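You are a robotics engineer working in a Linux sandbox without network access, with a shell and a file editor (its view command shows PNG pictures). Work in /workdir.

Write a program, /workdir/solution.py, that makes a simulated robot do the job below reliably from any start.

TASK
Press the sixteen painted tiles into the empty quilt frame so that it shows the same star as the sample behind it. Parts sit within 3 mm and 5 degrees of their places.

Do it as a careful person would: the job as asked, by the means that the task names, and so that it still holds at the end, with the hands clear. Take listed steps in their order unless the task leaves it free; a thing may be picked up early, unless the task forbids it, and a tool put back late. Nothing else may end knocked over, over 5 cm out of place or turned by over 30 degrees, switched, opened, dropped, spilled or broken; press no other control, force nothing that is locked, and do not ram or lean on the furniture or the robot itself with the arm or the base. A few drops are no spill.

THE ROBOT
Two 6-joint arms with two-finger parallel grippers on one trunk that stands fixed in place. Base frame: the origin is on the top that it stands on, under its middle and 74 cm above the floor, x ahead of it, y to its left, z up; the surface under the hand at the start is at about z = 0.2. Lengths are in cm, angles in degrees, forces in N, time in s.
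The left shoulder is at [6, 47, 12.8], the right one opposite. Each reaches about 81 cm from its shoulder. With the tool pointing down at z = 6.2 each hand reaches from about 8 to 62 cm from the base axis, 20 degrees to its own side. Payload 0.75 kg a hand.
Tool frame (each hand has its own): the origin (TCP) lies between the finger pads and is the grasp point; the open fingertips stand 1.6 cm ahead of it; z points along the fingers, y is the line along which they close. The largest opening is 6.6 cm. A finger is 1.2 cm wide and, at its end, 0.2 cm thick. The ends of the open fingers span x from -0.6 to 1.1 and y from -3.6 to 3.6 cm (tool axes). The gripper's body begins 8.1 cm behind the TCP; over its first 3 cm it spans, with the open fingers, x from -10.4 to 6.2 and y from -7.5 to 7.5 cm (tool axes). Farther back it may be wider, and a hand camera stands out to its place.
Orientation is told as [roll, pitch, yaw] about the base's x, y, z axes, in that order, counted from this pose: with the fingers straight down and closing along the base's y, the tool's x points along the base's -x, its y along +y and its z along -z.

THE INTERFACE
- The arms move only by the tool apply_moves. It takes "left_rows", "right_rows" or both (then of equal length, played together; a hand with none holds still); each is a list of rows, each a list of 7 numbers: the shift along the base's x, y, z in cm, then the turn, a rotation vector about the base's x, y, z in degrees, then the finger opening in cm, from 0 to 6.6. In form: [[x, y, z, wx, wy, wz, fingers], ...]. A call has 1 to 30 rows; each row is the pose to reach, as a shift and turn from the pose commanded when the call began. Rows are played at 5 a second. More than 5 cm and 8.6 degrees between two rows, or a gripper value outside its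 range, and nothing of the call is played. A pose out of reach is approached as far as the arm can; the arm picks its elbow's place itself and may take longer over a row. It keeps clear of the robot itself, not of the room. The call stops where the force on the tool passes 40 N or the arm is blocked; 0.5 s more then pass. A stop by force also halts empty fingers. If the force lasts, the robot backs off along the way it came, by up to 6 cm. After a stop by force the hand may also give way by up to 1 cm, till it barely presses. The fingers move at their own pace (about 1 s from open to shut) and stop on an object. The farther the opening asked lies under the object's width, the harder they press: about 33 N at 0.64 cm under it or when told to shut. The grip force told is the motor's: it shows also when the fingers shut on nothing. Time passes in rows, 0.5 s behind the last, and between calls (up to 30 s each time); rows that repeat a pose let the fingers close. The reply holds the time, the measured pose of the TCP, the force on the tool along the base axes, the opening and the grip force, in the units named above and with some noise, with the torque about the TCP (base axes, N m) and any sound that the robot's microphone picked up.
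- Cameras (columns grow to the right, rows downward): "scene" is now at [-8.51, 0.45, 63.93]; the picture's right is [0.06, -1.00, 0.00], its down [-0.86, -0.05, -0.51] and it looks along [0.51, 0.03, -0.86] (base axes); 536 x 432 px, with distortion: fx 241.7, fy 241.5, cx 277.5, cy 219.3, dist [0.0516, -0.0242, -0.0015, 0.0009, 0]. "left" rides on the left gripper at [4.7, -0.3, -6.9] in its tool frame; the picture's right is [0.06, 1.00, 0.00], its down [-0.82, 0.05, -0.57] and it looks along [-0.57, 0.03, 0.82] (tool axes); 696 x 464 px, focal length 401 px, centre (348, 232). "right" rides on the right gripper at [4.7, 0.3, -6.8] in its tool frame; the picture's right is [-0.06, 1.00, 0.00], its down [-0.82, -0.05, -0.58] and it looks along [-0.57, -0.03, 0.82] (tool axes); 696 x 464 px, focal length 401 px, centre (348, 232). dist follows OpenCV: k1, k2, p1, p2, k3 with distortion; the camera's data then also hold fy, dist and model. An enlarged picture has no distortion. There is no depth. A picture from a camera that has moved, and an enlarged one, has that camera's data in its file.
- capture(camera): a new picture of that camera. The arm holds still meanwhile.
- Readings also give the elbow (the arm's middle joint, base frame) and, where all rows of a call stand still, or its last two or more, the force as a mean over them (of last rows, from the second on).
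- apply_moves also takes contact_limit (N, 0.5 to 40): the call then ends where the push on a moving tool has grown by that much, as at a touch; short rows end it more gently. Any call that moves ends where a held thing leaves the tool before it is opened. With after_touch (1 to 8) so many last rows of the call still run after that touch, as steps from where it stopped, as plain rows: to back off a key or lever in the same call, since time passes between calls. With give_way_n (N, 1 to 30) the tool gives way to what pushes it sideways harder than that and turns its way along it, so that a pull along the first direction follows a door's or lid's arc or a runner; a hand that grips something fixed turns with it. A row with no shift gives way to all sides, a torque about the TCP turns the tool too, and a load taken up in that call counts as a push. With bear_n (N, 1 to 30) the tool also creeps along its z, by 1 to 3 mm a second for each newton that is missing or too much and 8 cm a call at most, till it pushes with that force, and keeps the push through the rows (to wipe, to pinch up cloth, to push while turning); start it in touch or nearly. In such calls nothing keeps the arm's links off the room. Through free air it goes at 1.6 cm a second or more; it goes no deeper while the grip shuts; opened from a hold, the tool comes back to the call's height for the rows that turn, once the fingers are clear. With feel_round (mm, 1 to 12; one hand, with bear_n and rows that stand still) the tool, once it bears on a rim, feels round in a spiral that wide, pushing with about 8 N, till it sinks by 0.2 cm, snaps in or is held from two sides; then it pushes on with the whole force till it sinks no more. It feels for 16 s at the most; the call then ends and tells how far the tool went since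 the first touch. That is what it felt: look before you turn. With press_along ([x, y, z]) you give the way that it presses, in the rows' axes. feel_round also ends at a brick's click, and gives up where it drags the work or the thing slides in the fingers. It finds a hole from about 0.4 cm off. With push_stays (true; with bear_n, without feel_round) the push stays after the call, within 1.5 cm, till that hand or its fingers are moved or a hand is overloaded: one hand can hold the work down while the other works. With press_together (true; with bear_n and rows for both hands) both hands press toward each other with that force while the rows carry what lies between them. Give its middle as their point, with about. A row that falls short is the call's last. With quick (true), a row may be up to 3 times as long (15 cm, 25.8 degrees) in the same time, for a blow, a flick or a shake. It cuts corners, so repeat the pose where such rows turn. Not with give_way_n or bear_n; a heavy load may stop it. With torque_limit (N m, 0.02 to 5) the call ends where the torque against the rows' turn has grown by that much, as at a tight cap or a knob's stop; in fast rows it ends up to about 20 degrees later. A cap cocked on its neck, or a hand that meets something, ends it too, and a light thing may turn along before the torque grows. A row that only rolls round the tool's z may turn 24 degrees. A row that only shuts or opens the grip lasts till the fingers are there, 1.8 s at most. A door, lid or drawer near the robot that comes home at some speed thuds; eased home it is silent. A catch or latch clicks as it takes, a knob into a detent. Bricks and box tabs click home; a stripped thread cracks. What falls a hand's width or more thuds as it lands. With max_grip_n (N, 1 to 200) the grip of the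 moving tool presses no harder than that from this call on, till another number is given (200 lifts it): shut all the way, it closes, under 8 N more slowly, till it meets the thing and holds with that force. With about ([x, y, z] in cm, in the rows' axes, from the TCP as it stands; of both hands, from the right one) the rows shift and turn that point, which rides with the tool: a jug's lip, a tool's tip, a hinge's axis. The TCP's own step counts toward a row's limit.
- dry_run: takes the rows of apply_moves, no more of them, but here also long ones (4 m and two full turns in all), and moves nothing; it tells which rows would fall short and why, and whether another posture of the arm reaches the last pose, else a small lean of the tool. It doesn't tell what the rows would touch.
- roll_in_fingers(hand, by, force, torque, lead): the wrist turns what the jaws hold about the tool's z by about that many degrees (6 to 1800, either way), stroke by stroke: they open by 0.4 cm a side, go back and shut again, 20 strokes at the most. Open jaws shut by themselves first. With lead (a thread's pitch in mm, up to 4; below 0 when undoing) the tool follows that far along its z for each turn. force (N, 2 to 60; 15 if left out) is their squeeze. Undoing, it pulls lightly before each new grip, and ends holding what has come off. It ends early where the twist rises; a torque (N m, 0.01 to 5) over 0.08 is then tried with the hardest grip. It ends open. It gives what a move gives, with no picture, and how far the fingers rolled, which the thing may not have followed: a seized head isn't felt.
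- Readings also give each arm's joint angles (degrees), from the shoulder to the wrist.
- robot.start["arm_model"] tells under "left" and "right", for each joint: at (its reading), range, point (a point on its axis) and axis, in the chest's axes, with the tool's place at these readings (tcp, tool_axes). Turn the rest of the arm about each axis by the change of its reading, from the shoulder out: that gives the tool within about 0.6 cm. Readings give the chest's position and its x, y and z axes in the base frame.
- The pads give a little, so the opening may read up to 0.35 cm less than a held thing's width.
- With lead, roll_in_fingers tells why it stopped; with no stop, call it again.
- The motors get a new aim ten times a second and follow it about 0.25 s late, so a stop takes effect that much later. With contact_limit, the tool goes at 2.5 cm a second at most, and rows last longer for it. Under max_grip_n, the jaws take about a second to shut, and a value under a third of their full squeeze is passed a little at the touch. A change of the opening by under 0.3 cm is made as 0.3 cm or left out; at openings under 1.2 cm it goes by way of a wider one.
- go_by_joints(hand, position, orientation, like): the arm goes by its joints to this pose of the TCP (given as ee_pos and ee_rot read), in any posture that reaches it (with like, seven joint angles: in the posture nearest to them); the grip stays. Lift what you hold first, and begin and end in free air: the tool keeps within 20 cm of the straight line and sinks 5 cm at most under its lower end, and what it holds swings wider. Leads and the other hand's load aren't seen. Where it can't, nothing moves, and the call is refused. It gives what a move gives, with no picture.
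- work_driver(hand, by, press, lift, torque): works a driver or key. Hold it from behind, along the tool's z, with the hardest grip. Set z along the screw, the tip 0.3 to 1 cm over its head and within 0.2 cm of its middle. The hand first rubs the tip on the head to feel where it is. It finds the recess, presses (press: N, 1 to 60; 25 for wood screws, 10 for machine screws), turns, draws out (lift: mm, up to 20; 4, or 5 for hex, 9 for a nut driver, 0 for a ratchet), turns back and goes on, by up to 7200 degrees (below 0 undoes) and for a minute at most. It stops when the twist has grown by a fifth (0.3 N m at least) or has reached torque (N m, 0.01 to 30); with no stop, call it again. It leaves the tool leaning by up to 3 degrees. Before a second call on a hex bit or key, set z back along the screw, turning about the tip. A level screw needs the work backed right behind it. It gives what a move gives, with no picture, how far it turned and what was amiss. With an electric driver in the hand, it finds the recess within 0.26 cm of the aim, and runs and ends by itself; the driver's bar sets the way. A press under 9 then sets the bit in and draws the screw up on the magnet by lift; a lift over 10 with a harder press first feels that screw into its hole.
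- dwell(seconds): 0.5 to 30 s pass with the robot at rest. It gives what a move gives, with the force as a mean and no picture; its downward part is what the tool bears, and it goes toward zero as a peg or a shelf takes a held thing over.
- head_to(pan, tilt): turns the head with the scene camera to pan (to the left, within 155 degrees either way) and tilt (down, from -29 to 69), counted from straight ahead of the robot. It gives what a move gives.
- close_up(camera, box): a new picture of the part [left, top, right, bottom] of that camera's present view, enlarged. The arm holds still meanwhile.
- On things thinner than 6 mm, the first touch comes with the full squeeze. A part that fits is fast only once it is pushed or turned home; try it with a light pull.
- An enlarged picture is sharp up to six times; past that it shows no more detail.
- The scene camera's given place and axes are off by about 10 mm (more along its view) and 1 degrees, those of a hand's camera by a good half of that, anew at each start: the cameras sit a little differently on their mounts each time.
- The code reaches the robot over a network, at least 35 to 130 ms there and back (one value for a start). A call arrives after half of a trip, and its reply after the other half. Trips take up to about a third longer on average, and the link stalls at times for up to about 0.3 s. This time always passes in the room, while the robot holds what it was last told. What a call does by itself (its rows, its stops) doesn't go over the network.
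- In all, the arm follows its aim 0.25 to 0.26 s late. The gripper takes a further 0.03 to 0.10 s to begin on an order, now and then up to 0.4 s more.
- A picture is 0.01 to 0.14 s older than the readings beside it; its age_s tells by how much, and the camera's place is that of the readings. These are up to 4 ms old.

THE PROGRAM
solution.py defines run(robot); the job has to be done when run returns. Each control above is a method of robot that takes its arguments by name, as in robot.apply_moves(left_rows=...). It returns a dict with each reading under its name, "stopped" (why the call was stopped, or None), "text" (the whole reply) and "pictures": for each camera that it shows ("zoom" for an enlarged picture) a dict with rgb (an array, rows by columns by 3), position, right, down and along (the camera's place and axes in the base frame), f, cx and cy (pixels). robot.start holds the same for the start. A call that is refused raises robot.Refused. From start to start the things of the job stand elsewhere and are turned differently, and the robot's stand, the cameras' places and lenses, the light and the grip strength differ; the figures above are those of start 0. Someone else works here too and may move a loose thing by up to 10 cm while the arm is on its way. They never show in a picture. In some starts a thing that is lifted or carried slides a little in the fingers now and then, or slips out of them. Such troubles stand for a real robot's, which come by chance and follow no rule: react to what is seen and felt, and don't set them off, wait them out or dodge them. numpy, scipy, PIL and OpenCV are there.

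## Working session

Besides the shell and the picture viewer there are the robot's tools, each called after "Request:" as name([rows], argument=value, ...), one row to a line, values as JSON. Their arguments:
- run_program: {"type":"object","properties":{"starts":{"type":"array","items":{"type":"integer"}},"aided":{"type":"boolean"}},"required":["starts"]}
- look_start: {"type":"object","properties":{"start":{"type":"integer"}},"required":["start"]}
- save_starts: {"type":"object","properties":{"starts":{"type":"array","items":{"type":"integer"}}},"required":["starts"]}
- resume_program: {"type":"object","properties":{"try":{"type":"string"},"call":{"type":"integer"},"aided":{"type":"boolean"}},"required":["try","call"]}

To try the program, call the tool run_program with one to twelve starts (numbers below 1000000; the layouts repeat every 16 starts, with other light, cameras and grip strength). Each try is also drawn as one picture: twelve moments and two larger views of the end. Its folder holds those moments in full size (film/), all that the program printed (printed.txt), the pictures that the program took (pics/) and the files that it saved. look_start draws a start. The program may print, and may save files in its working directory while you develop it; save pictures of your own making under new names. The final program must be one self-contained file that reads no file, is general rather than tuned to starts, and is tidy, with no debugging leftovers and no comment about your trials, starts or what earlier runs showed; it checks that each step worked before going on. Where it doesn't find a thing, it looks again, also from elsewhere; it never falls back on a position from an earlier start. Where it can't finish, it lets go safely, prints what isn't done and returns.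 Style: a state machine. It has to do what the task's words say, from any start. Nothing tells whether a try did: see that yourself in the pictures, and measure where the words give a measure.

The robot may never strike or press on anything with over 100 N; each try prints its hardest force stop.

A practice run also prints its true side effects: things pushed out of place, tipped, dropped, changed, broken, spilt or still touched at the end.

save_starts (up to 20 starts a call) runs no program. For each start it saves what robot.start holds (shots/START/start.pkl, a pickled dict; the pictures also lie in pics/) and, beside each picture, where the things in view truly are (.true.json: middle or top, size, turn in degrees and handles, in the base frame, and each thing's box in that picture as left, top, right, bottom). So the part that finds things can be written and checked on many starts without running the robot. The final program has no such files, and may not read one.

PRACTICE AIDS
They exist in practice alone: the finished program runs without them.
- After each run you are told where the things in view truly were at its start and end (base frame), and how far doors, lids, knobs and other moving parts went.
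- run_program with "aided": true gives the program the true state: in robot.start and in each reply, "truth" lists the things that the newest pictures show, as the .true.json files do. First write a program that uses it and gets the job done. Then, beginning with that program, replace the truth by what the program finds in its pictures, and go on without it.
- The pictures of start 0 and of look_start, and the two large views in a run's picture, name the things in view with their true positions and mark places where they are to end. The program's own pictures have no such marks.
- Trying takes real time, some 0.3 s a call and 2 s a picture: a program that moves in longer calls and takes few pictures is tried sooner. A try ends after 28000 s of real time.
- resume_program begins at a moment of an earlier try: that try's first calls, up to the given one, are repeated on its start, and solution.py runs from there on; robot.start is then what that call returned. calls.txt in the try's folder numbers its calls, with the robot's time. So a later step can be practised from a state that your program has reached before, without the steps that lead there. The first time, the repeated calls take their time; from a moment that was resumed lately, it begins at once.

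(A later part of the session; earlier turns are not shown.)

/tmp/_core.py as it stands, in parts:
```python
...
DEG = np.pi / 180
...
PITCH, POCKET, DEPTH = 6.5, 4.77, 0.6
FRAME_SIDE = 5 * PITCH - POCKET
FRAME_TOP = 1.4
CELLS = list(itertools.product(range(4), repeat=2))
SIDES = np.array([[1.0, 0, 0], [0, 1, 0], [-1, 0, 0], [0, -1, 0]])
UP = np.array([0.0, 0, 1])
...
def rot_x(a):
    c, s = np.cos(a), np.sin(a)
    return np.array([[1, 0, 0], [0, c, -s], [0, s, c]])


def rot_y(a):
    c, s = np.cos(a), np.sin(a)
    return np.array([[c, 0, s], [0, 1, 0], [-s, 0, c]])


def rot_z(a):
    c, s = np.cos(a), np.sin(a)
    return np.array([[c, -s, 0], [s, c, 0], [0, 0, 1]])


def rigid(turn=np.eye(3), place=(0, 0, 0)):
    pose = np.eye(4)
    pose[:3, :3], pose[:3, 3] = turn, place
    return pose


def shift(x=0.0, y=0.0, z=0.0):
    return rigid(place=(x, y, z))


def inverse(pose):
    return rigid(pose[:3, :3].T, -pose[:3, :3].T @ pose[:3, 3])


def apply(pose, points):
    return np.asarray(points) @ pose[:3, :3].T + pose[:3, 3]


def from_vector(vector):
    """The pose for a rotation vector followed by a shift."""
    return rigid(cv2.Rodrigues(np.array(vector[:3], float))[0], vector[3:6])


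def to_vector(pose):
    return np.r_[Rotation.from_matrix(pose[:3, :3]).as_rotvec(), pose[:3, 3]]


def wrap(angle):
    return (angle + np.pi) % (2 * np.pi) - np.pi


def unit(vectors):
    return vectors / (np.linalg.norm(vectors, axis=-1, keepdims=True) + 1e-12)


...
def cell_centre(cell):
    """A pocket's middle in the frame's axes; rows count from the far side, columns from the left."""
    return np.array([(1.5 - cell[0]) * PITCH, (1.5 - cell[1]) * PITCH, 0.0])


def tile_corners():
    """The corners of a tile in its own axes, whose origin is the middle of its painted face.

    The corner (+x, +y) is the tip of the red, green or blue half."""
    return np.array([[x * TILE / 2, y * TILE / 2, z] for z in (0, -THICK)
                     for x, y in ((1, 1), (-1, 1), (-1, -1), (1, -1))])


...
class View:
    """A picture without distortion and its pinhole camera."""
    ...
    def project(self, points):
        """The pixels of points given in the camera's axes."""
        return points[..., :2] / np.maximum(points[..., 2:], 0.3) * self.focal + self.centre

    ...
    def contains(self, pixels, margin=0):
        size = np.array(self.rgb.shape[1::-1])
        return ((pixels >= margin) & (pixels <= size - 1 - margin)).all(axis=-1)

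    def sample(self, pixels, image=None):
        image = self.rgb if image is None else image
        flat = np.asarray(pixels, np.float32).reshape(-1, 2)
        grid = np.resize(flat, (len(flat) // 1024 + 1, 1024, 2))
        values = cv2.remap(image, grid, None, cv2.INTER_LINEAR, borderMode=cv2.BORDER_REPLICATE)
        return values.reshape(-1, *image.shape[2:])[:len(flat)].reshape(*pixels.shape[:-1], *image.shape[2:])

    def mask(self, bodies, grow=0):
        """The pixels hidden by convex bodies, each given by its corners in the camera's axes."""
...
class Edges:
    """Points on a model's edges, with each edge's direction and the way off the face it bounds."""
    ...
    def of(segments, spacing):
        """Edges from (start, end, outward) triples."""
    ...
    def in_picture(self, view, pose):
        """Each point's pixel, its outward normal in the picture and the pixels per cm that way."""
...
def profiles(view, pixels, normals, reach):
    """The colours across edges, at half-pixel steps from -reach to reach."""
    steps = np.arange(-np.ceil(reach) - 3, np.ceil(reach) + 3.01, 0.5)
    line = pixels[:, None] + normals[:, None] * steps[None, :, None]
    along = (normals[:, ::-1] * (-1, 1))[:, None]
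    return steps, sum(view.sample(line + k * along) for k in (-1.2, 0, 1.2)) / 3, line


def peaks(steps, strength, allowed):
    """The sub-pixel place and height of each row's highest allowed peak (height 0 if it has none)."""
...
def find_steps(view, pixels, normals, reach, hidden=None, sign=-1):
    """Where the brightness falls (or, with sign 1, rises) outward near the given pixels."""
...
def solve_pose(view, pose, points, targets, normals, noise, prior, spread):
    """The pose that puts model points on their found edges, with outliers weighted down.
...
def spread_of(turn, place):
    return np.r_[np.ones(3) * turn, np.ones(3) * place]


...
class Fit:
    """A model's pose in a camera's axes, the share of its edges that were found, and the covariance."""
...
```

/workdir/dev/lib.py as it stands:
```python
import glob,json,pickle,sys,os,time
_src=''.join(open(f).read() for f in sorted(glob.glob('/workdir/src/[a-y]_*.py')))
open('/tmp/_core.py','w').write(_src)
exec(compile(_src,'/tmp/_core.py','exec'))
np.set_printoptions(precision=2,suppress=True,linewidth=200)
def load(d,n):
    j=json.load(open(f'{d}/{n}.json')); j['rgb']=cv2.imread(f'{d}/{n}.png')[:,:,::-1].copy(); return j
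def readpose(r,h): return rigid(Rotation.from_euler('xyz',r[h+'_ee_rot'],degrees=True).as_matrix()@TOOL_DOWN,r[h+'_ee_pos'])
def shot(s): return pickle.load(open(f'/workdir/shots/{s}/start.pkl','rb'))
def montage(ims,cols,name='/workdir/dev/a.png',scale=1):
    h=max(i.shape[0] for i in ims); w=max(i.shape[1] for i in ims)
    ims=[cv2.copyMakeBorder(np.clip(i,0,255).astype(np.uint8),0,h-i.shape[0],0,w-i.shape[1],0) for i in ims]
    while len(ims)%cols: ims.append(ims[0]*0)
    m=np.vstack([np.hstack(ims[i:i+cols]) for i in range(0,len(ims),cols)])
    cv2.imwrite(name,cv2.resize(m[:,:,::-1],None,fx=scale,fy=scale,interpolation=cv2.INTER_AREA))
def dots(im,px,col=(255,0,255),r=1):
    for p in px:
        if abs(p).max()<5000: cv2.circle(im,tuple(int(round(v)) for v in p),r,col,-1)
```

```bash
cd /workdir; cat > src/c_models.py <<'E'
# ---------------------------------------------------------------- fingers, frame and tiles in a picture

TIP_Z, TIP_FAR, TIP_NEAR, TIP_THICK = 1.85, -0.34, 0.655, 0.2
FLARE_FAR, FLARE_NEAR, FLARE_OUT = 0.165, 0.26, 0.265


def finger_section(side, opening, back):
    """The four corners of a finger's cross-section at a distance back from its tip (tool axes)."""
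    inner, outer = opening / 2, opening / 2 + TIP_THICK + FLARE_OUT * back
    return np.array([[x, side * y, TIP_Z - back] for y in (inner, outer)
                     for x in (TIP_FAR - FLARE_FAR * back, TIP_NEAR + FLARE_NEAR * back)])


def finger_bodies(tool, opening):
    """Both fingers as convex bodies, in the axes in which the tool's pose is given."""
    return [apply(tool, np.r_[finger_section(side, opening, 0), finger_section(side, opening, 6.5),
                              finger_section(side, opening, 6.5) + (0.6, side * 0.6, 0)]) for side in (-1, 1)]


def finger_edges(opening):
    """The outline of both fingertips as the hand's camera sees it."""
    segments = []
    for side in (-1, 1):
        tip, low, high = (finger_section(side, opening, back) for back in (0, 0.25, 2.2))
        segments += [(tip[0] + (0.12, 0, 0), tip[1] - (0.12, 0, 0), (0, 0, 1)),
                     (low[0], high[0], (-1, 0, 0)), (low[3], high[3], (1, 0, 0))]
    return Edges.of(segments, 0.07)


def fit_fingers(view, guess, opening):
    """The tool's pose in its own camera's axes, from the dark outline of the open fingers."""
    edges = finger_edges(opening)
    lightness = np.log(view.rgb.max(2) + 10)
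    dark = np.median(lightness[view.mask(finger_bodies(guess, opening)) > 0])
    clear = np.clip((lightness - dark - 0.45) / 0.3, 0, 1).astype(np.float32)
    across, deep = np.arange(-1.3, 1.31, 0.1), np.arange(-2.4, 2.41, 0.15)
    shifts = np.array(list(itertools.product(across, across, deep)))
    _, normals, _ = edges[::3].in_picture(view, guess)
    pixels = view.project(apply(guess, edges.points[::3]) + shifts[:, None])
    scores = (view.sample(pixels + 4 * normals, clear) - view.sample(pixels - 4 * normals, clear)).mean(1)
    pose = rigid(place=shifts[scores.argmax()]) @ guess
    for reach in (7, 5, 3, 2):
        pixels, normals, _ = edges.in_picture(view, pose)
        offsets, found = find_steps(view, pixels, normals, np.full(len(edges), reach), sign=1)
        targets = pixels + normals * offsets[:, None]
        pose, misses, covariance = solve_pose(view, pose, edges.points[found], targets[found], normals[found],
                                              reach / 2, guess, spread_of(0.3 * DEG, 0.7))
    good = int((np.abs(misses) < 1).sum())
    return Fit(pose, good / len(edges), good, covariance)


def square_edges(centre, side, outward_sign, spacing):
    """The edges of a level square, short of its corners."""
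    segments = []
    for normal in SIDES:
        middle, along = centre + normal * side / 2, np.cross(UP, normal) * (side / 2 - 0.3)
        segments.append((middle - along, middle + along, normal * outward_sign))
    return Edges.of(segments, spacing)


def join_edges(parts):
    return Edges(*(np.concatenate([getattr(part, name) for part in parts])
                   for name in ("points", "along", "outward")))


RIM_EDGES = square_edges(np.zeros(3), FRAME_SIDE, 1, 0.3)
POCKET_EDGES = {cell: square_edges(cell_centre(cell), POCKET, -1, 0.3) for cell in CELLS}


def fit_frame(view, guess, spread, reach, empty, bodies=(), tiles=()):
    """The frame's pose in the camera's axes, from those edges of its cream top that face away.

    reach is how far off (cm) the guess may be. bodies (camera's axes) and tiles (poses in the
    frame's axes) hide parts of it; of the pockets only the empty ones count."""
    model = join_edges([RIM_EDGES] + [POCKET_EDGES[cell] for cell in empty])
    pose, result = guess, Fit(guess, 0.0)
    for stage in [r for r in (2.2, 1.2, 0.6, 0.3) if r < reach * 1.5] + [0.15, 0.08]:
        hidden = view.mask(list(bodies) + [apply(pose @ tile, tile_corners()) for tile in tiles], 4)
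        eye = inverse(pose)[:3, 3]
        edges = model[(((eye - model.points) * model.outward).sum(1) < 0) & (apply(pose, model.points)[:, 2] > 3)]
        pixels, _, _ = edges.in_picture(view, pose)
        edges = edges[view.contains(pixels, 6) & (view.sample(pixels, hidden) == 0)]
        if len(edges) < 12:
            return Fit(guess, 0.0)
        pixels, normals, scale = edges.in_picture(view, pose)
        reaches = np.clip(stage * scale, 2, 70)
        offsets, found = find_steps(view, pixels, normals, reaches, hidden)
        targets = pixels + normals * offsets[:, None]
        noise = np.maximum(reaches[found] / 3, 0.6) if stage > 0.1 else np.full(found.sum(), 0.6)
        pose, misses, covariance = solve_pose(view, pose, edges.points[found], targets[found], normals[found],
                                              noise, guess, spread)
        good = int((np.abs(misses) < 1).sum())
        result = Fit(pose, good / len(edges), good, covariance)
    return result


E
cat > dev/cal1.py <<'E'
exec(open('/workdir/dev/lib.py').read())
log=pickle.load(open('runs/004_start0/log.pkl','rb'))
F=rigid(rot_z(0),(37.5,2.8,FRAME_TOP))
X={}; out=[]; ims=[]
for l in log:
    if 'pic' not in l: continue
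    h=l['h']; v=View(l['pic']); G=readpose(l['r'],h)
    t=time.time()
    ff=fit_fingers(v,inverse(v.pose)@G,6.6) if l['tag']=='cal' and len(out)%4==0 or h not in X else None
    if ff: print(h,'fingers',round(ff.support,2),to_vector(ff.pose)/spread_of(DEG,1),round(time.time()-t,2))
    X.setdefault(h,ff.pose if ff else None)
    best=None
    for d in [(0,0),(2,0),(-2,0),(0,2),(0,-2)]:
        g=inverse(v.pose)@F@shift(*d)
        f=fit_frame(v,g,spread_of(5*DEG,2),2.2,CELLS,finger_bodies(X[h],6.6))
        if best is None or f.count*f.support>best.count*best.support: best=f
        if f.support>.8: break
    err=inverse(v.pose)@F@inverse(best.pose)
    if l['tag']=='cal' and best.support<.85: print(h,l['tag'],round(best.support,2),best.count,to_vector(v.pose@best.pose)/spread_of(DEG,1))
    out.append(dict(h=h,tag=l['tag'],G=G,cam=v.pose,fit=best.pose,sup=best.support,cov=best.covariance,cmd=(l['p'],l['e']),q=l['r'][h+'_joint angles']))
    if l['tag']=='cal' and len(out)%5==0:
        im=v.rgb.copy(); m=v.mask(finger_bodies(X[h],6.6),4); im[m>0]=im[m>0]*.6+[0,40,80]
        dots(im,v.project(apply(best.pose,join_edges([RIM_EDGES]+list(POCKET_EDGES.values())).points))); ims.append(im)
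pickle.dump((out,X),open('dev/cal1.pkl','wb')); montage(ims[:6],3,scale=.8)
print(np.sort([o['sup'] for o in out]))
E
python3 dev/cal1.py
```

```text
right fingers 0.83 [ 26.92  28.52 -90.13  -0.2   -0.17   8.5 ] 0.13
right fingers 0.73 [ 26.99  28.4  -90.09  -0.19  -0.16   8.49] 0.08
right fingers 0.99 [ 26.93  28.44 -90.08  -0.19  -0.16   8.49] 0.08
right fingers 0.93 [ 26.88  28.49 -90.09  -0.2   -0.17   8.5 ] 0.08
right fingers 0.98 [ 26.95  28.41 -90.09  -0.19  -0.16   8.5 ] 0.08
left fingers 0.8 [ 27.92  26.65 -83.56   0.59   0.11   7.34] 0.1
left fingers 0.74 [ 28.02  26.65 -83.61   0.59   0.09   7.39] 0.07
left fingers 0.86 [ 27.84  26.61 -83.58   0.59   0.11   7.33] 0.07
left fingers 0.71 [ 28.03  26.67 -83.52   0.6    0.1    7.35] 0.07
left fingers 0.85 [ 27.95  26.57 -83.57   0.59   0.11   7.35] 0.07
left fingers 0.8 [ 27.99  26.58 -83.57   0.6    0.11   7.33] 0.07
[0.97 0.98 0.98 0.98 0.99 0.99 0.99 1.   1.   1.   1.   1.   1.   1.   1.   1.   1.   1.   1.   1.   1.   1.   1.   1.   1.   1.   1.   1.   1.   1.   1.   1.   1.   1.   1.   1.   1.   1.   1.
 1.   1.   1.   1.   1.   1.   1.   1.   1.   1.   1.   1.   1.   1.   1.   1.   1.   1.   1.   1.   1.   1.   1.   1.   1.   1.   1.   1.   1.   1.   1.   1.   1.  ]
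```

View /workdir/dev/a.png

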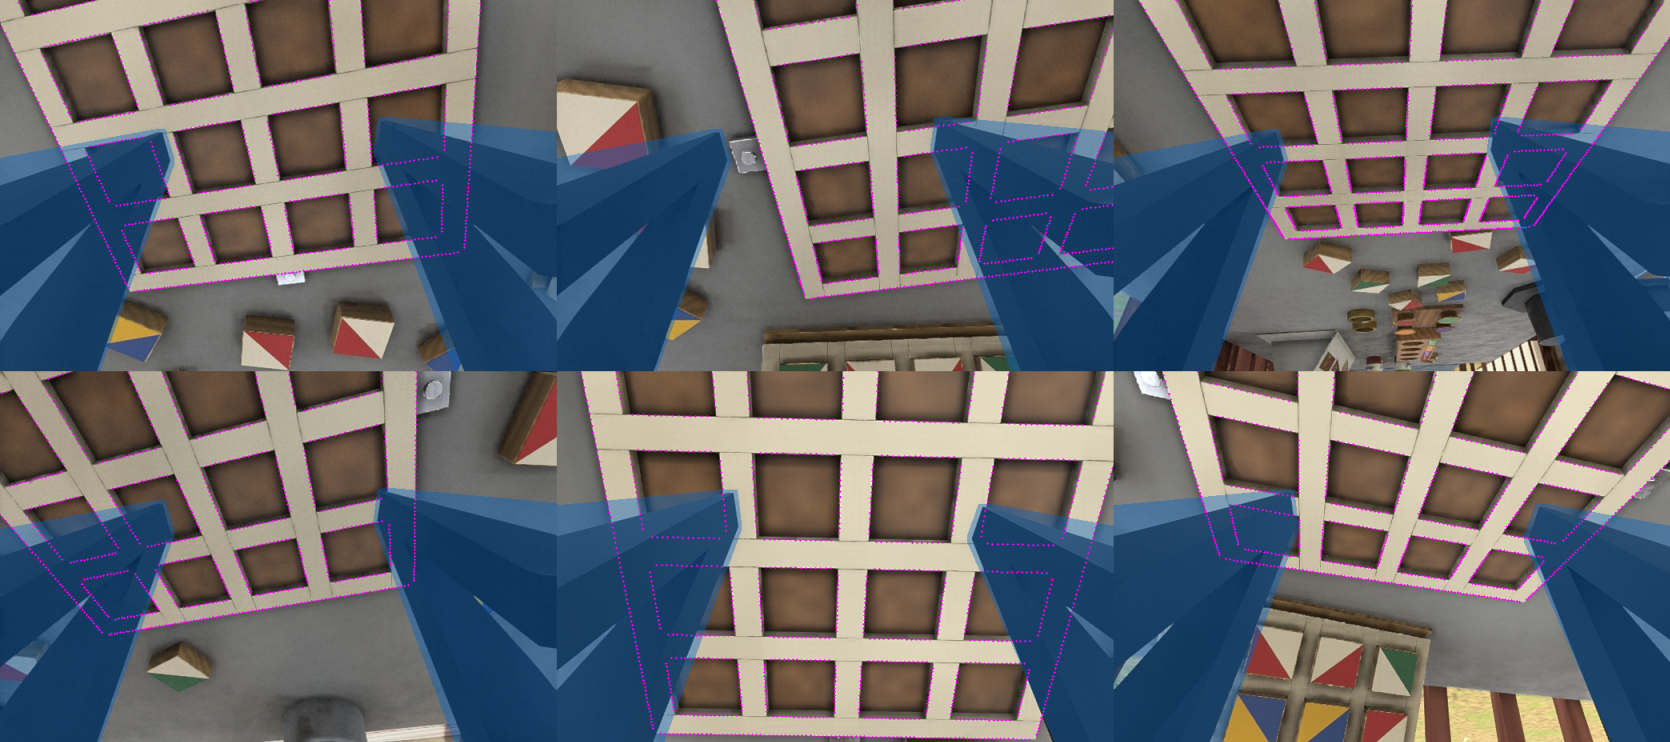

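```bash
cd /workdir; cat > dev/cal2.py <<'E'
exec(open('/workdir/dev/lib.py').read())
sys.path.insert(0,'dev'); import kin
out,X=pickle.load(open('dev/cal1.pkl','rb'))
def fk(h,q):
    S=np.array([6,47 if h=='left' else -47,12.8]); A=rot_z(q[0])@rot_y(q[1]); e=S+A[:,0]*kin.L1
    B=A@rot_y(q[2]); w=e+B[:,0]*kin.L2; R=B@rot_x(q[3])@rot_y(q[4])@rot_x(q[5])@kin.RT
    return rigid(R,w+R[:,2]*kin.L3),S,e,w,B
def loads(h,q):
    G,S,e,w,B=fk(h,q); c=w+G[:3,2]*10; ax2=rot_z(q[0])[:,1]
    tq=lambda p,o,a:np.cross(p-o,-UP)@a
    a5=(B@rot_x(q[3]))[:,1]
    return np.array([0,(tq(c,S,ax2)*1+tq((e+w)/2,S,ax2)*.8+tq((S+e)/2,S,ax2)*.8)/80,(tq(c,e,ax2)+tq((e+w)/2,e,ax2)*.8)/40,tq(c,w,B[:,0])/10,tq(c,w,a5)/10,0])
for h in('right','left'):
    D=[o for o in out if o['h']==h]
    for o in D:
        o['qr']=kin.ik(h,o['G'][:3,3],o['G'][:3,:3]); o['qc']=kin.ik(h,*kin.pose(*o['cmd']))
    D=[o for o in D if not np.isnan(o['qr']).any() and not np.isnan(o['qc']).any()]
    for mode in range(4):
        def true(o,x):
            T=inverse(o['fit']).copy(); T[:3,3]*=1+x[24]; return shift(37.5,2.8,1.4)@T@X[h]
        def res(x,raw=False):
            r=[]
            for o in D:
                q=o['qr']+x[:6]+(mode>0)*x[6:12]*loads(h,o['qr'])+(mode>1)*x[25:31]*wrap(o['qc']-o['qr'])+(mode>2)*x[31:37]*np.tanh(loads(h,o['qr'])*20)
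                M=from_vector(x[12:18])@fk(h,q)[0]@from_vector(x[18:24])
                r.append(to_vector(inverse(M)@true(o,x))/spread_of(.2*DEG,.07))
            if raw: return np.array(r)*spread_of(.2,.07)
            return np.r_[np.ravel(r),x[:6]/(3*DEG),x[6:12]/(3*DEG),x[12:18]/np.array([.2*DEG,.2*DEG,2*DEG,2,2,.5]),x[18:24]/spread_of(.5*DEG,.2),x[24]/.03,x[25:31]/.5,x[31:37]/DEG]
        x=least_squares(res,np.zeros(37),x_scale='jac').x; r=res(x,True)
        print(h,mode,'rms',r.std(0),'off',x[:6]/DEG,'sag',x[6:12]/DEG,'\n    base',x[12:18]/spread_of(DEG,1),'tool',x[18:24]/spread_of(DEG,1),'pitch',round(6.5*(1+x[24]),3),'lag',x[25:31],x[31:37]/DEG)
    for o,e in zip(D,r):
        t=true(o,x); q=kin.ik(h,t[:3,3],t[:3,:3])
        if h=='right': print(o['tag'],e,wrap(q-o['qr'])/DEG,wrap(o['qc']-o['qr'])/DEG)
E
python3 dev/cal2.py 2>&1 | grep -v Warn
```

```text
  bend=np.arccos((d*d-L1*L1-L2*L2)/(2*L1*L2))
right 0 rms [0.05 0.07 0.03 0.04 0.02 0.04] off [-0.86 -0.12 -0.17  2.5  -1.88  0.62] sag [-0. -0. -0.  0. -0. -0.] 
    base [ 0.14  0.37  0.07  0.6  -0.37 -0.02] tool [-0.23  0.51  0.02  0.14 -0.   -0.32] pitch 6.38 lag [0. 0. 0. 0. 0. 0.] [0. 0. 0. 0. 0. 0.]
right 1 rms [0.05 0.07 0.03 0.04 0.02 0.03] off [-0.87  0.19 -2.26  2.53 -2.    0.61] sag [-0.   -0.18  2.04  0.37  0.46 -0.  ] 
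    base [ 0.16  0.3   0.07  0.62 -0.38  0.18] tool [-0.22  0.51  0.02  0.11 -0.   -0.13] pitch 6.353 lag [0. 0. 0. 0. 0. 0.] [0. 0. 0. 0. 0. 0.]
right 2 rms [0.05 0.06 0.03 0.03 0.02 0.03] off [-0.9   0.09 -2.06  2.56 -2.08  0.53] sag [ 0.   -0.12  1.91  0.31  0.49 -0.  ] 
    base [ 0.15  0.28  0.05  0.61 -0.36  0.19] tool [-0.23  0.52  0.01  0.14  0.   -0.13] pitch 6.368 lag [ 0.03 -0.03 -0.08  0.   -0.06  0.02] [0. 0. 0. 0. 0. 0.]
right 3 rms [0.04 0.06 0.03 0.03 0.02 0.03] off [-0.95  0.07 -1.98  2.58 -2.04  0.46] sag [ 0.   -0.12  2.06  0.15  2.13  0.  ] 
    base [ 0.14  0.25  0.03  0.6  -0.32  0.17] tool [-0.21  0.53  0.01  0.14 -0.01 -0.12] pitch 6.366 lag [ 0.03 -0.03 -0.07  0.   -0.04  0.02] [-0.    0.01 -0.22  0.03 -0.2   0.  ]
cal [-0.04 -0.04  0.05  0.    0.01  0.  ] [-1.96 -0.29  0.04  3.59 -2.05 -0.69] [ 0.32 -0.03  0.36 -0.22 -1.71  1.23]
cal [-0.01 -0.06  0.    0.01 -0.01 -0.03] [-1.97 -0.29 -0.03  3.6  -2.06 -0.75] [ 0.28 -1.36  1.54 -0.33 -1.93  1.49]
cal [-0.02  0.    0.05  0.02 -0.01 -0.01] [-1.98 -0.21 -0.09  3.59 -1.98 -0.62] [-0.12  0.06  0.3   0.09 -1.52  1.59]
cal [-0.05 -0.06  0.03 -0.01  0.01 -0.  ] [-2.16 -0.3  -0.04  3.71 -2.02 -1.09] [ 0.37 -0.79  1.07 -0.37 -2.01  0.96]
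cal [ 0.08 -0.19  0.09 -0.15 -0.04  0.14] [-1.89  0.04  0.06  3.18 -1.96 -0.57] [-0.33 -1.22 -0.46  0.38 -1.72  0.07]
cal [-0.01  0.13 -0.01  0.05  0.   -0.03] [-1.79 -0.16 -0.15  3.01 -2.3  -0.38] [-0.04 -0.17  0.43  0.1  -1.94  0.85]
cal [-0.11  0.09 -0.03  0.04 -0.02 -0.01] [-1.77 -0.06 -0.27  3.09 -2.18 -0.34] [-0.04 -0.59  0.94  0.3  -2.03 -0.05]
cal [-0.01  0.04 -0.04 -0.   -0.01  0.01] [-2.04 -0.28 -0.06  3.73 -2.01 -1.07] [ 0.18 -1.13  1.19 -0.12 -2.16  0.22]
cal [-0.12 -0.07 -0.01 -0.02  0.01 -0.02] [-2.06 -0.13 -0.23  3.52 -1.76 -0.87] [-0.12  0.67 -0.57 -0.2  -1.22  0.45]
cal [ 0.05 -0.01 -0.02  0.03  0.01  0.02] [-1.95 -0.32  0.01  3.67 -2.21 -0.87] [ 0.08  0.43  0.8  -0.44 -1.67  1.37]
cal [ 0.01  0.02  0.02 -0.01  0.03 -0.02] [-2.02 -0.24 -0.13  3.56 -1.8  -0.75] [-0.49  0.26  0.06  0.27 -1.55  0.6 ]
cal [-0.05 -0.04 -0.01 -0.02 -0.03  0.04] [-2.2   0.44 -1.01  2.96 -0.67 -0.88] [-0.26 -0.65  1.05  0.2  -2.29 -0.15]
cal [ 0.05 -0.07 -0.02  0.02 -0.01  0.01] [-1.98  0.32 -0.94  2.82 -0.89 -0.58] [ 0.37 -0.55  1.1  -0.21 -2.4   1.04]
cal [ 0.   -0.13 -0.05 -0.05 -0.02 -0.04] [-1.99  0.67 -1.42  2.71 -0.44 -0.42] [-0.15 -1.32  1.29  0.45 -1.75 -0.49]
cal [ 0.02  0.07 -0.02  0.01  0.02  0.02] [-2.02  0.32 -0.93  2.78 -0.85 -0.66] [ 0.29 -1.1   1.31 -0.28 -1.9   1.18]
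cal [ 0.01 -0.01  0.05  0.01  0.02  0.02] [-1.8   0.46 -1.19  2.37 -1.45 -0.32] [-0.39 -0.53  1.15  0.1  -2.31  0.29]
cal [-0.02  0.05  0.06  0.03 -0.01  0.02] [-1.73  0.47 -1.22  2.33 -1.52 -0.26] [ 0.26 -0.45  1.11 -0.1  -2.42  0.1 ]
cal [ 0.01 -0.01  0.    0.02  0.02  0.03] [-1.77  0.54 -1.39  2.38 -1.32 -0.37] [ 0.23 -0.66  1.46  0.16 -2.55  0.69]
cal [-0.05 -0.01  0.06  0.01  0.02  0.02] [-1.76  0.62 -1.55  2.3  -1.14 -0.29] [ 0.16 -2.28  2.51  0.23 -2.44  1.09]
fine [ 0.03  0.09 -0.02  0.02 -0.01  0.03] [-2.   -0.15 -0.24  3.66 -1.71 -0.91] [ 0.34  0.37  0.9  -0.29 -1.86  1.31]
fine0 [ 0.05  0.06 -0.05 -0.01 -0.01  0.03] [-2.01 -0.12 -0.27  3.62 -1.7  -0.94] [ 0.21  0.37  0.68 -0.32 -1.78  1.18]
fine0 [ 0.06  0.07 -0.07  0.01  0.   -0.01] [-2.   -0.13 -0.3   3.62 -1.63 -0.95] [ 0.01  0.3   0.34 -0.3  -1.61  0.94]
fine0 [-0.04  0.03  0.02  0.01 -0.02  0.  ] [-2.01 -0.23 -0.1   3.62 -1.81 -0.87] [-0.31  0.19  0.19 -0.27 -1.82  0.7 ]
fine0 [ 0.05 -0.    0.01 -0.    0.02 -0.01] [-1.97 -0.1  -0.34  3.54 -1.63 -0.81] [-0.21  0.19  0.12 -0.31 -1.64  0.91]
fine0 [ 0.06 -0.    0.02 -0.01  0.01 -0.  ] [-1.97 -0.08 -0.37  3.54 -1.62 -0.8 ] [ 0.   -0.02  0.48 -0.32 -1.79  1.13]
fine0 [ 0.    0.01  0.01 -0.01  0.   -0.01] [-1.99 -0.13 -0.31  3.59 -1.7  -0.84] [ 0.19 -0.26  0.81 -0.29 -1.72  1.32]
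fine0 [-0.01  0.09 -0.02  0.02 -0.02  0.  ] [-2.   -0.18 -0.21  3.66 -1.72 -0.91] [ 0.39 -0.66  1.06 -0.24 -1.87  1.39]
fine0 [-0.    0.01 -0.01  0.    0.02 -0.02] [-1.96 -0.13 -0.33  3.58 -1.68 -0.85] [ 0.5  -0.77  0.8  -0.32 -1.76  1.5 ]
fine1 [ 0.04  0.03 -0.02  0.    0.02 -0.02] [-1.96 -0.1  -0.35  3.57 -1.61 -0.85] [ 0.5  -0.56  0.46 -0.32 -1.64  1.49]
fine1 [-0.04  0.02 -0.02 -0.02  0.02 -0.  ] [-2.   -0.13 -0.28  3.6  -1.73 -0.9 ] [ 0.32 -0.21  0.07 -0.27 -1.69  1.3 ]
fine1 [-0.01  0.    0.04 -0.03  0.01 -0.02] [-1.99 -0.16 -0.27  3.58 -1.7  -0.83] [ 0.37  0.23  0.02 -0.3  -1.64  1.38]
fine1 [ 0.03  0.02  0.01 -0.01  0.01  0.  ] [-1.97 -0.14 -0.25  3.57 -1.69 -0.82] [ 0.36  0.24  0.06 -0.3  -1.69  1.37]
fine1 [ 0.04  0.02 -0.    0.    0.    0.02] [-1.96 -0.14 -0.24  3.57 -1.71 -0.82] [ 0.24 -0.16  0.75 -0.3  -1.98  1.27]
fine1 [-0.01  0.01 -0.03  0.01 -0.01  0.  ] [-1.97 -0.21 -0.17  3.58 -1.78 -0.85] [ 0.12 -0.58  1.2  -0.3  -2.03  1.15]
fine1 [ 0.04  0.01 -0.01  0.   -0.02 -0.01] [-1.98 -0.18 -0.22  3.55 -1.7  -0.85] [-0.11 -1.18  1.02 -0.31 -1.84  0.98]
fine1 [ 0.04  0.01 -0.02 -0.    0.   -0.01] [-1.98 -0.14 -0.3   3.55 -1.65 -0.87] [-0.21 -1.14  0.99 -0.31 -1.86  0.88]
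fine2 [ 0.04  0.02 -0.02 -0.   -0.01 -0.03] [-1.99 -0.16 -0.29  3.56 -1.64 -0.87] [-0.21 -1.18  0.86 -0.3  -1.68  0.87]
fine2 [ 0.04  0.05  0.    0.   -0.02  0.  ] [-2.01 -0.15 -0.23  3.59 -1.68 -0.88] [-0.21 -1.2   0.67 -0.25 -1.57  0.84]
fine2 [-0.05 -0.04  0.03 -0.01  0.01 -0.04] [-1.99 -0.19 -0.24  3.54 -1.72 -0.82] [-0.17 -1.19  0.34 -0.28 -1.6   0.87]
fine2 [-0.09 -0.06 -0.01 -0.01  0.03 -0.05] [-1.98 -0.19 -0.23  3.52 -1.73 -0.83] [-0.15 -1.23  0.06 -0.25 -1.73  0.87]
fine2 [-0.06 -0.05 -0.    0.02 -0.01 -0.04] [-1.97 -0.27 -0.11  3.53 -1.77 -0.81] [-0.11 -1.14  0.45 -0.27 -1.98  0.94]
fine2 [ 0.01 -0.02 -0.   -0.   -0.   -0.03] [-1.98 -0.19 -0.23  3.53 -1.69 -0.83] [-0.11 -0.92  0.57 -0.29 -1.87  0.96]
fine2 [-0.01 -0.    0.    0.02 -0.01  0.  ] [-1.98 -0.2  -0.17  3.57 -1.78 -0.84] [-0.1  -0.69  1.03 -0.28 -1.98  1.02]
fine2 [ 0.02  0.02 -0.01  0.02 -0.01  0.01] [-1.98 -0.19 -0.19  3.58 -1.75 -0.85] [-0.08 -0.55  1.08 -0.29 -1.95  1.05]
left 0 rms [0.03 0.04 0.03 0.01 0.01 0.01] off [ 0.31  0.05  0.05  0.61 -1.15 -0.04] sag [ 0. -0.  0. -0.  0. -0.] 
    base [ 0.03 -0.07 -0.47  0.71 -0.17 -0.1 ] tool [ 0.5   0.54 -0.    0.17  0.01 -0.16] pitch 6.386 lag [0. 0. 0. 0. 0. 0.] [0. 0. 0. 0. 0. 0.]
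left 1 rms [0.03 0.04 0.03 0.01 0.01 0.01] off [ 0.31  0.14 -0.14  0.61 -1.16 -0.04] sag [ 0.   -0.05  0.17  0.12  0.12 -0.  ] 
    base [ 0.03 -0.08 -0.47  0.72 -0.16 -0.06] tool [ 0.5   0.54 -0.    0.16  0.01 -0.13] pitch 6.383 lag [0. 0. 0. 0. 0. 0.] [0. 0. 0. 0. 0. 0.]
left 2 rms [0.03 0.04 0.03 0.01 0.01 0.01] off [ 0.31  0.2  -0.23  0.61 -1.18 -0.03] sag [ 0.   -0.08  0.23  0.12  0.03  0.  ] 
    base [ 0.04 -0.08 -0.46  0.71 -0.16 -0.05] tool [ 0.5   0.52 -0.    0.16  0.01 -0.13] pitch 6.382 lag [-0.01  0.   -0.   -0.01 -0.02  0.  ] [0. 0. 0. 0. 0. 0.]
left 3 rms [0.03 0.04 0.03 0.01 0.01 0.01] off [ 0.32  0.18 -0.22  0.6  -1.17 -0.01] sag [ 0.   -0.08  0.24  0.22  0.1   0.  ] 
    base [ 0.04 -0.08 -0.45  0.7  -0.17 -0.05] tool [ 0.5   0.52 -0.    0.15  0.01 -0.13] pitch 6.382 lag [-0.01  0.   -0.   -0.02 -0.02  0.  ] [-0.    0.02 -0.02 -0.02 -0.01  0.  ]
```

Request:
save_starts(starts=[100,101,102,103,104,105,106,107,108,109,110,111,112,113,114,115,116,117,118,119])

```text
shots/100: start.pkl, pics/000_scene.true.json, pics/000_right.true.json, pics/000_left.true.json
shots/101: start.pkl, pics/000_scene.true.json, pics/000_right.true.json, pics/000_left.true.json
shots/102: start.pkl, pics/000_scene.true.json, pics/000_right.true.json, pics/000_left.true.json
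shots/103: start.pkl, pics/000_scene.true.json, pics/000_right.true.json, pics/000_left.true.json
shots/104: start.pkl, pics/000_scene.true.json, pics/000_right.true.json, pics/000_left.true.json
shots/105: start.pkl, pics/000_scene.true.json, pics/000_right.true.json, pics/000_left.true.json
shots/106: start.pkl, pics/000_scene.true.json, pics/000_right.true.json, pics/000_left.true.json
shots/107: start.pkl, pics/000_scene.true.json, pics/000_right.true.json, pics/000_left.true.json
shots/108: start.pkl, pics/000_scene.true.json, pics/000_right.true.json, pics/000_left.true.json
shots/109: start.pkl, pics/000_scene.true.json, pics/000_right.true.json, pics/000_left.true.json
shots/110: start.pkl, pics/000_scene.true.json, pics/000_right.true.json, pics/000_left.true.json
shots/111: start.pkl, pics/000_scene.true.json, pics/000_right.true.json, pics/000_left.true.json
shots/112: start.pkl, pics/000_scene.true.json, pics/000_right.true.json, pics/000_left.true.json
shots/113: start.pkl, pics/000_scene.true.json, pics/000_right.true.json, pics/000_left.true.json
shots/114: start.pkl, pics/000_scene.true.json, pics/000_right.true.json, pics/000_left.true.json
shots/115: start.pkl, pics/000_scene.true.json, pics/000_right.true.json, pics/000_left.true.json
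shots/116: start.pkl, pics/000_scene.true.json, pics/000_right.true.json, pics/000_left.true.json
shots/117: start.pkl, pics/000_scene.true.json, pics/000_right.true.json, pics/000_left.true.json
shots/118: start.pkl, pics/000_scene.true.json, pics/000_right.true.json, pics/000_left.true.json
shots/119: start.pkl, pics/000_scene.true.json, pics/000_right.true.json, pics/000_left.true.json
```

```bash
cd /workdir; sed -i 's/^PITCH, POCKET, DEPTH = .*/PITCH, POCKET, DEPTH = 6.4, 4.7, 0.6/' src/a_geometry.py; sed -i 's/^TIP_Z, TIP_FAR, TIP_NEAR, TIP_THICK = .*/TIP_Z, TIP_FAR, TIP_NEAR, TIP_THICK = 1.64, -0.175, 0.82, 0.2/; s/^FLARE_FAR, .*/FLARE_FAR, FLARE_NEAR, FLARE_OUT = 0.174, 0.251, 0.265/' src/c_models.py
cat > dev/col.py <<'E'
exec(open('/workdir/dev/lib.py').read())
S=[s for s in sorted(int(d) for d in os.listdir('shots'))]
ims=[];L=[]
for s in S:
    st=shot(s)
    if s>=100: ims.append(st['pictures']['right']['rgb'])
    for c in('left','right','scene'):
        im=cv2.GaussianBlur(st['pictures'][c]['rgb'].astype(np.float32),(0,0),1)+4
        if c=='scene': im=im[130:300,130:450]
        g=np.hypot(cv2.Sobel(im,-1,1,0),cv2.Sobel(im,-1,0,1)).max(2)
        L.append(im[(g<40)&(im.max(2)>55)][::5])
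L=np.concatenate(L); a=np.log(L[:,0]/L[:,1]); b=np.log(L[:,2]/L[:,1])
H=np.zeros((700,900,3)); N=np.zeros((700,900))
i=np.clip((b*250+400).astype(int),0,699); j=np.clip((a*250+350).astype(int),0,899)
np.add.at(H,(i,j),L); np.add.at(N,(i,j),1); H=H/np.maximum(N,1)[...,None]; H[N<1]=255
for v in np.arange(-1.5,2.1,.5):
    cv2.line(H,(int(v*250+350),0),(int(v*250+350),700),(0,0,0)); cv2.line(H,(0,int(v*250+400)),(900,int(v*250+400)),(0,0,0))
    cv2.putText(H,str(v),(int(v*250+352),15),0,.5,(0,0,0)); cv2.putText(H,str(v),(2,int(v*250+398)),0,.5,(0,0,0))
montage(ims,5,'dev/b.png',.3); b=cv2.imread('dev/b.png')[:,:,::-1]
montage([H,b],2,scale=.8)
E
python3 dev/col.py
```

```text
(no output)
```

View /workdir/dev/a.png

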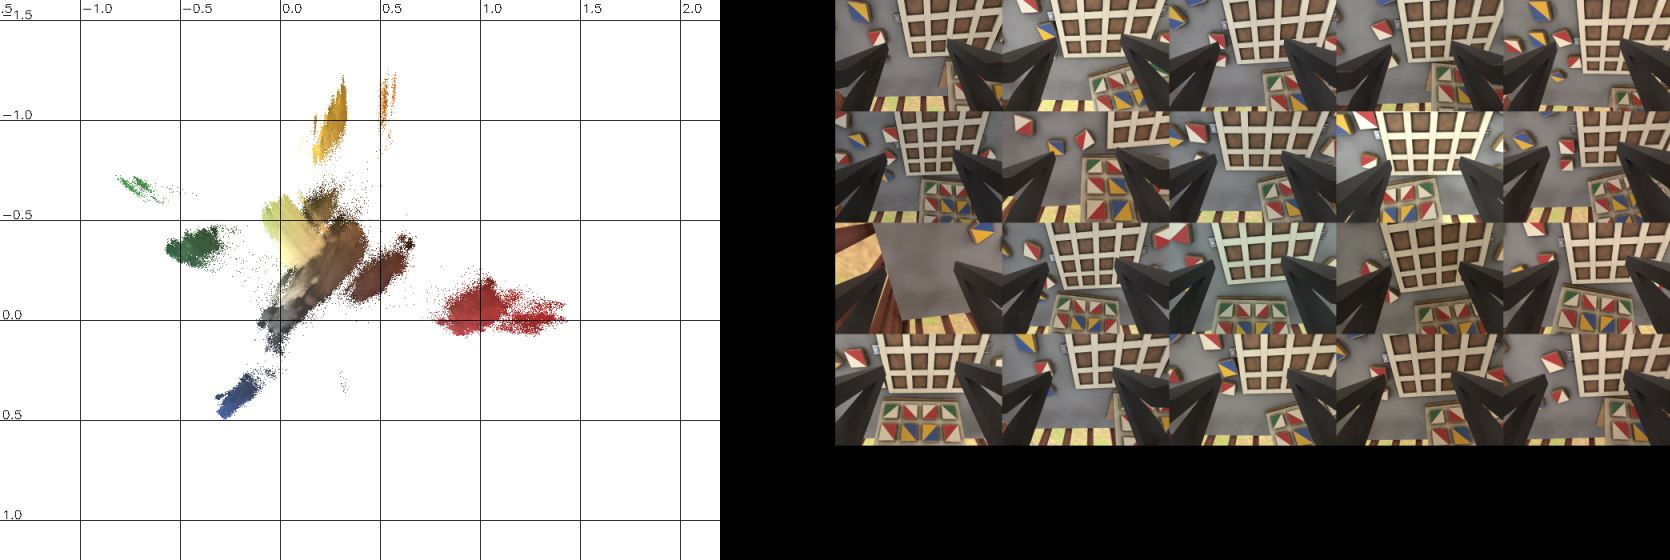

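```bash
cd /workdir; cat > src/d_tiles.py <<'E'
COLOURS = ("red", "green", "blue")
PAINT = 4.58


def log_colours(rgb):
    """log(R/G), log(B/G) and log brightness, which keep paints apart under any light."""
    logs = np.log(np.maximum(rgb, 0) + 4)
    return np.stack([logs[..., 0] - logs[..., 1], logs[..., 2] - logs[..., 1], logs.max(-1)], -1)


def is_colour(rgb, name):
    red, blue, light = np.moveaxis(log_colours(rgb), -1, 0)
    lit = light > np.log(38)
    if name == "red":
        return lit & (red > 0.7) & (blue > -0.33)
    if name == "green":
        return lit & (red < -0.23) & (blue < -0.12) & (blue > -0.6)
    if name == "blue":
        return lit & (blue - red > 0.38) & (red < -0.03) & (blue > 0.15)
    if name == "yellow":
        return lit & (blue < -0.68) & (red > 0.05) & (red < 0.44)
    if name == "wood":
        return lit & (blue < -0.33) & (blue > -0.8) & (red > 0.1) & (red < 0.42)
    return (light > np.log(85)) & (red > -0.12) & (red < 0.2) & (blue > -0.3) & (blue < 0.06)


def partner(colour):
    return "yellow" if colour == "blue" else "cream"


TILE_EDGES = join_edges([square_edges(np.zeros(3), PAINT, 1, 0.16),
                         Edges.of([((-1.9, 1.9, 0), (1.9, -1.9, 0), (-1, -1, 0))], 0.2)])
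ON_COLOUR = TILE_EDGES.points[:, :2].sum(1) > -0.01
HALF_POINTS = np.array([[x, y, 0] for x in np.linspace(-1.2, 1.9, 9) for y in np.linspace(-1.2, 1.9, 9)
                        if x + y > 0.6])


def paint_share(view, pose, colour, hidden=None):
    """How much of what can be seen of a tile's two halves has the right paint, and their colours."""
    shares, paints = [], []
    for name, points in ((colour, HALF_POINTS), (partner(colour), -HALF_POINTS)):
        pixels = view.project(apply(pose, points))
        pixels = pixels[view.contains(pixels)]
        if hidden is not None and len(pixels):
            pixels = pixels[view.sample(pixels, hidden) == 0]
        seen = view.sample(pixels) if len(pixels) > 3 else np.zeros((1, 3))
        right = is_colour(seen, name)
        shares.append(right.mean())
        paints.append(np.percentile(seen[right], 60, axis=0) if right.any() else None)
    return min(shares), paints


def find_paint_ends(view, pixels, normals, reach, paints, hidden):
    """Where each given paint ends outward near the given pixels."""
    steps, colours, line = profiles(view, pixels, normals, reach.max() + 2)
    strength = 2 * np.linalg.norm(gaussian_filter1d(colours, 1.5, axis=1, order=1), axis=2)
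    apart = (log_colours(colours) - log_colours(paints)[:, None]) / (0.2, 0.17, 0.35)
    alike = np.exp(-0.5 * (apart ** 2).sum(2))
    inside = np.minimum(np.roll(alike, 5, axis=1), np.roll(alike, 8, axis=1))
    outside = np.minimum(np.roll(alike, -3, axis=1), np.roll(alike, -6, axis=1))
    allowed = (np.abs(steps) <= reach[:, None]) & view.contains(line, 3) & (inside > 0.12)
    if hidden is not None:
        allowed &= view.sample(line, hidden) == 0
    offsets, heights = peaks(steps, strength, allowed * (inside + 0.3) * (1.1 - outside))
    return offsets, heights > 6


def fit_tile(view, guess, spread, reach, colour, hidden=None):
    """A tile's pose in the camera's axes, from the outline and the diagonal of its painted face."""
    pose, result = guess, Fit(guess, 0.0)
    for stage in [r for r in (1.2, 0.7, 0.35) if r < reach * 1.5] + [0.15, 0.07]:
        _, paints = paint_share(view, pose, colour, hidden)
        pixels, normals, scale = TILE_EDGES.in_picture(view, pose)
        shown = view.contains(pixels, 6)
        if hidden is not None:
            shown &= view.sample(pixels - 3 * normals, hidden) == 0
        if paints[0] is None or paints[1] is None or shown.sum() < 30:
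            return Fit(guess, 0.0)
        pixels, normals, reaches = pixels[shown], normals[shown], np.clip(stage * scale[shown], 1.8, 60)
        offsets, found = find_paint_ends(view, pixels, normals, reaches,
                                         np.where(ON_COLOUR[shown, None], *paints), hidden)
        targets = pixels + normals * offsets[:, None]
        noise = np.maximum(reaches[found] / 2.5, 0.7) if stage > 0.1 else np.full(found.sum(), 0.7)
        pose, misses, covariance = solve_pose(view, pose, TILE_EDGES.points[shown][found], targets[found],
                                              normals[found], noise, guess, spread)
        good = int((np.abs(misses) < 1).sum())
        result = Fit(pose, good / max(shown.sum(), 70), good, covariance)
    result.support *= min(1.0, paint_share(view, pose, colour, hidden)[0] / 0.8)
    return result


def coloured_triangles(view, least_area=60):
    """The red, green and blue triangles of a picture as (colour, three corner pixels)."""
    smooth = cv2.GaussianBlur(view.rgb, (0, 0), 0.9)
    triangles = []
    for colour in COLOURS:
        mask = cv2.morphologyEx(is_colour(smooth, colour).astype(np.uint8), cv2.MORPH_OPEN, np.ones((2, 2), np.uint8))
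        for outline in cv2.findContours(mask, cv2.RETR_EXTERNAL, cv2.CHAIN_APPROX_NONE)[0]:
            area = cv2.contourArea(outline)
            if area < least_area or not view.contains(outline[:, 0], 1).all():
                continue
            enclosed, corners = cv2.minEnclosingTriangle(cv2.convexHull(outline).astype(np.float32))
            if area > 0.74 * enclosed:
                triangles.append((colour, corners[:, 0].astype(float)))
    return triangles


def on_level(view, camera, pixels, height):
    """Where the rays through pixels meet a level plane."""
    rays = view.rays(pixels) @ camera[:3, :3].T
    return camera[:3, 3] + rays * ((height - camera[2, 3]) / np.minimum(rays[..., 2:], -1e-3))


def tile_on_level(view, camera, corners, height):
    """The pose of a level tile whose coloured half has these corner pixels, and that half's size."""
    points = on_level(view, camera, corners, height)
    opposite = np.linalg.norm(np.roll(points, 1, 0) - np.roll(points, 2, 0), axis=1)
    tip, one, other = np.roll(points, -opposite.argmax(), 0)
    middle, diagonal = (one + other) / 2, unit(one - other)
    toward = np.cross(UP, diagonal) * np.sign(np.cross(UP, diagonal) @ (tip - middle))
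    size = np.sqrt(abs(np.cross(one - tip, other - tip)[2]))
    return rigid(rot_z(np.arctan2(toward[1], toward[0]) - 45 * DEG), middle), size


@dataclass(eq=False)
class Tile:
    """A tile and its pose in the base frame."""
    colour: str
    pose: np.ndarray
    support: float = 1.0

    @property
    def place(self):
        return self.pose[:3, 3]


def find_tiles(view, camera):
    """The face-up tiles in a picture, each fitted as lying on the table."""
    tiles = []
    for colour, corners in coloured_triangles(view):
        pose, size = tile_on_level(view, camera, corners, THICK)
        if 0.55 < size / TILE < 1.45:
            spread = np.array([1 * DEG, 1 * DEG, 8 * DEG, 0.5, 0.5, 0.1])
            fit = fit_tile(view, inverse(camera) @ pose, spread, 0.7, colour)
            if fit.support > 0.3:
                tiles.append(Tile(colour, camera @ fit.pose, fit.support))
    return tiles


def search_frame(view, camera):
    """A first guess at the frame's pose in the base frame, by matching its grid to a plan view."""
    step = 0.3
    xs, ys = np.arange(5, 70, step), np.arange(-40, 40, step)
    plan = np.stack([*np.meshgrid(xs, ys, indexing="ij"), np.full((len(xs), len(ys)), FRAME_TOP)], -1)
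    plan = view.sample(view.project(apply(inverse(camera), plan)), view.rgb[..., 1].copy())
    axis = np.arange(-52, 53) * step
    grid = np.stack(np.meshgrid(axis, axis, indexing="ij"), -1)
    best = (0.0, None)
    for turn in np.arange(-44, 45, 2) * DEG:
        local = grid @ rot_z(turn)[:2, :2]
        on_wall = (np.abs((local + PITCH / 2) % PITCH - PITCH / 2) < (PITCH - POCKET) / 2).any(-1)
        pattern = on_wall & (np.abs(local) < FRAME_SIDE / 2).all(-1)
        _, score, _, (j, i) = cv2.minMaxLoc(cv2.matchTemplate(plan, pattern.astype(np.float32), cv2.TM_CCOEFF_NORMED))
        if score > best[0]:
            best = (score, rigid(rot_z(turn), (xs[i + 52], ys[j + 52], FRAME_TOP)))
    return best[1] if best[0] > 0.35 else None


def sample_lattice(centres, seed, legs):
    """The picture-to-lattice homography grown from one tile, and the lattice places of its members."""
    to_lattice = np.linalg.inv(np.r_[np.c_[legs * PITCH / TILE, seed], [[0, 0, 1]]])
    for radius in (1.3, 2.3, 3.3, 3.3):
        places = cv2.perspectiveTransform(centres[None], to_lattice)[0]
        members = (np.abs(places - places.round()).max(1) < 0.28) & (np.abs(places).max(1) < radius)
        if members.sum() < 6:
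            return None, np.zeros((0, 2))
        to_lattice = cv2.findHomography(centres[members], places[members].round())[0]
        if to_lattice is None:
            return None, np.zeros((0, 2))
    return to_lattice, places[members].round()


def read_sample(view, camera, frame):
    """The sample's pattern as {cell: (colour, turn)} and its board's pose, or None if unreadable."""
    halves = []
    for _, corners in coloured_triangles(view):
        local = apply(inverse(frame), on_level(view, camera, corners.mean(0), THICK))
        if local[0] > FRAME_SIDE / 2:
            opposite = np.linalg.norm(np.roll(corners, 1, 0) - np.roll(corners, 2, 0), axis=1)
            tip, one, other = np.roll(corners, -opposite.argmax(), 0)
            across, down = sorted((one - tip, other - tip), key=lambda leg: abs(unit(leg)[1]))
            halves.append(((one + other) / 2, np.c_[across * np.sign(across[0]), down * np.sign(down[1])] * 1.04))
    centres = np.array([centre for centre, _ in halves])
    lattices = [sample_lattice(centres, *half) for half in halves]
    lattices = [(h, places) for h, places in lattices if len(places) >= 12 and (np.ptp(places, axis=0) == 3).all()]
    if not lattices:
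        return None
    to_lattice, places = max(lattices, key=lambda lattice: len(lattice[1]))

    def pixels_of(points):
        lattice = places.min(0) + 1.5 - points[:, 1::-1] / PITCH
        return cv2.perspectiveTransform(lattice[None], np.linalg.inv(to_lattice))[0]

    pattern = {}
    for cell in CELLS:
        readings = []
        for turn in np.arange(4) * 90 * DEG:
            half = HALF_POINTS @ rot_z(turn).T
            one, other = (view.sample(pixels_of(cell_centre(cell) + sign * half)) for sign in (1, -1))
            readings += [(min(is_colour(one, colour).mean(), is_colour(other, partner(colour)).mean()), colour, turn)
                         for colour in COLOURS]
        runner_up, best = sorted(readings)[-2:]
        if best[0] < 0.65 or best[0] - runner_up[0] < 0.15:
            return None
        pattern[cell] = best[1:]
    points = np.array([cell_centre(cell) for cell in CELLS])
    _, turn, place = cv2.solvePnP(points, view.rays(pixels_of(points))[:, :2].copy(), np.eye(3), None,
                                  flags=cv2.SOLVEPNP_IPPE)
    return pattern, camera @ from_vector(np.r_[turn.ravel(), place.ravel()])


E
cat > dev/exp_survey.py <<'E'
def run(robot):
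    import pickle
    s=robot.start
    def rows(h,p):
        d=np.array(p)-s[h+'_ee_pos']; n=15
        return [list(d*i/n)+[0,0,0,6.6] for i in range(1,n+1)]
    robot.apply_moves(left_rows=rows('left',(25,47,25)),right_rows=rows('right',(25,-47,25)))
    robot.head_to(pan=0,tilt=55)
    v=View(robot.capture(camera='scene')['pictures']['scene'])
    def close(xs,ys,zs):
        px=v.project(apply(inverse(v.pose),np.array(list(itertools.product(xs,ys,zs)),float)))
        lo=np.maximum(px.min(0),0); hi=np.minimum(px.max(0),np.array(v.rgb.shape[1::-1]))
        return robot.close_up(camera='scene',box=[int(a) for a in (*lo,*hi)])
    close((8,62),(-28,28),(0,)); close((3,62),(8,58),(0,)); close((3,62),(-58,-8),(0,)); close((52,75),(-25,25),(0,30))
    robot.capture(camera='left');robot.capture(camera='right')
E
cat > dev/build.sh <<'E'
#!/bin/bash
cd /workdir; cat src/[a-y]_*.py ${1:-src/z_run.py} > solution.py; python3 -m py_compile solution.py
E
chmod +x dev/build.sh; dev/build.sh dev/exp_survey.py
```

```text
(no output)
```

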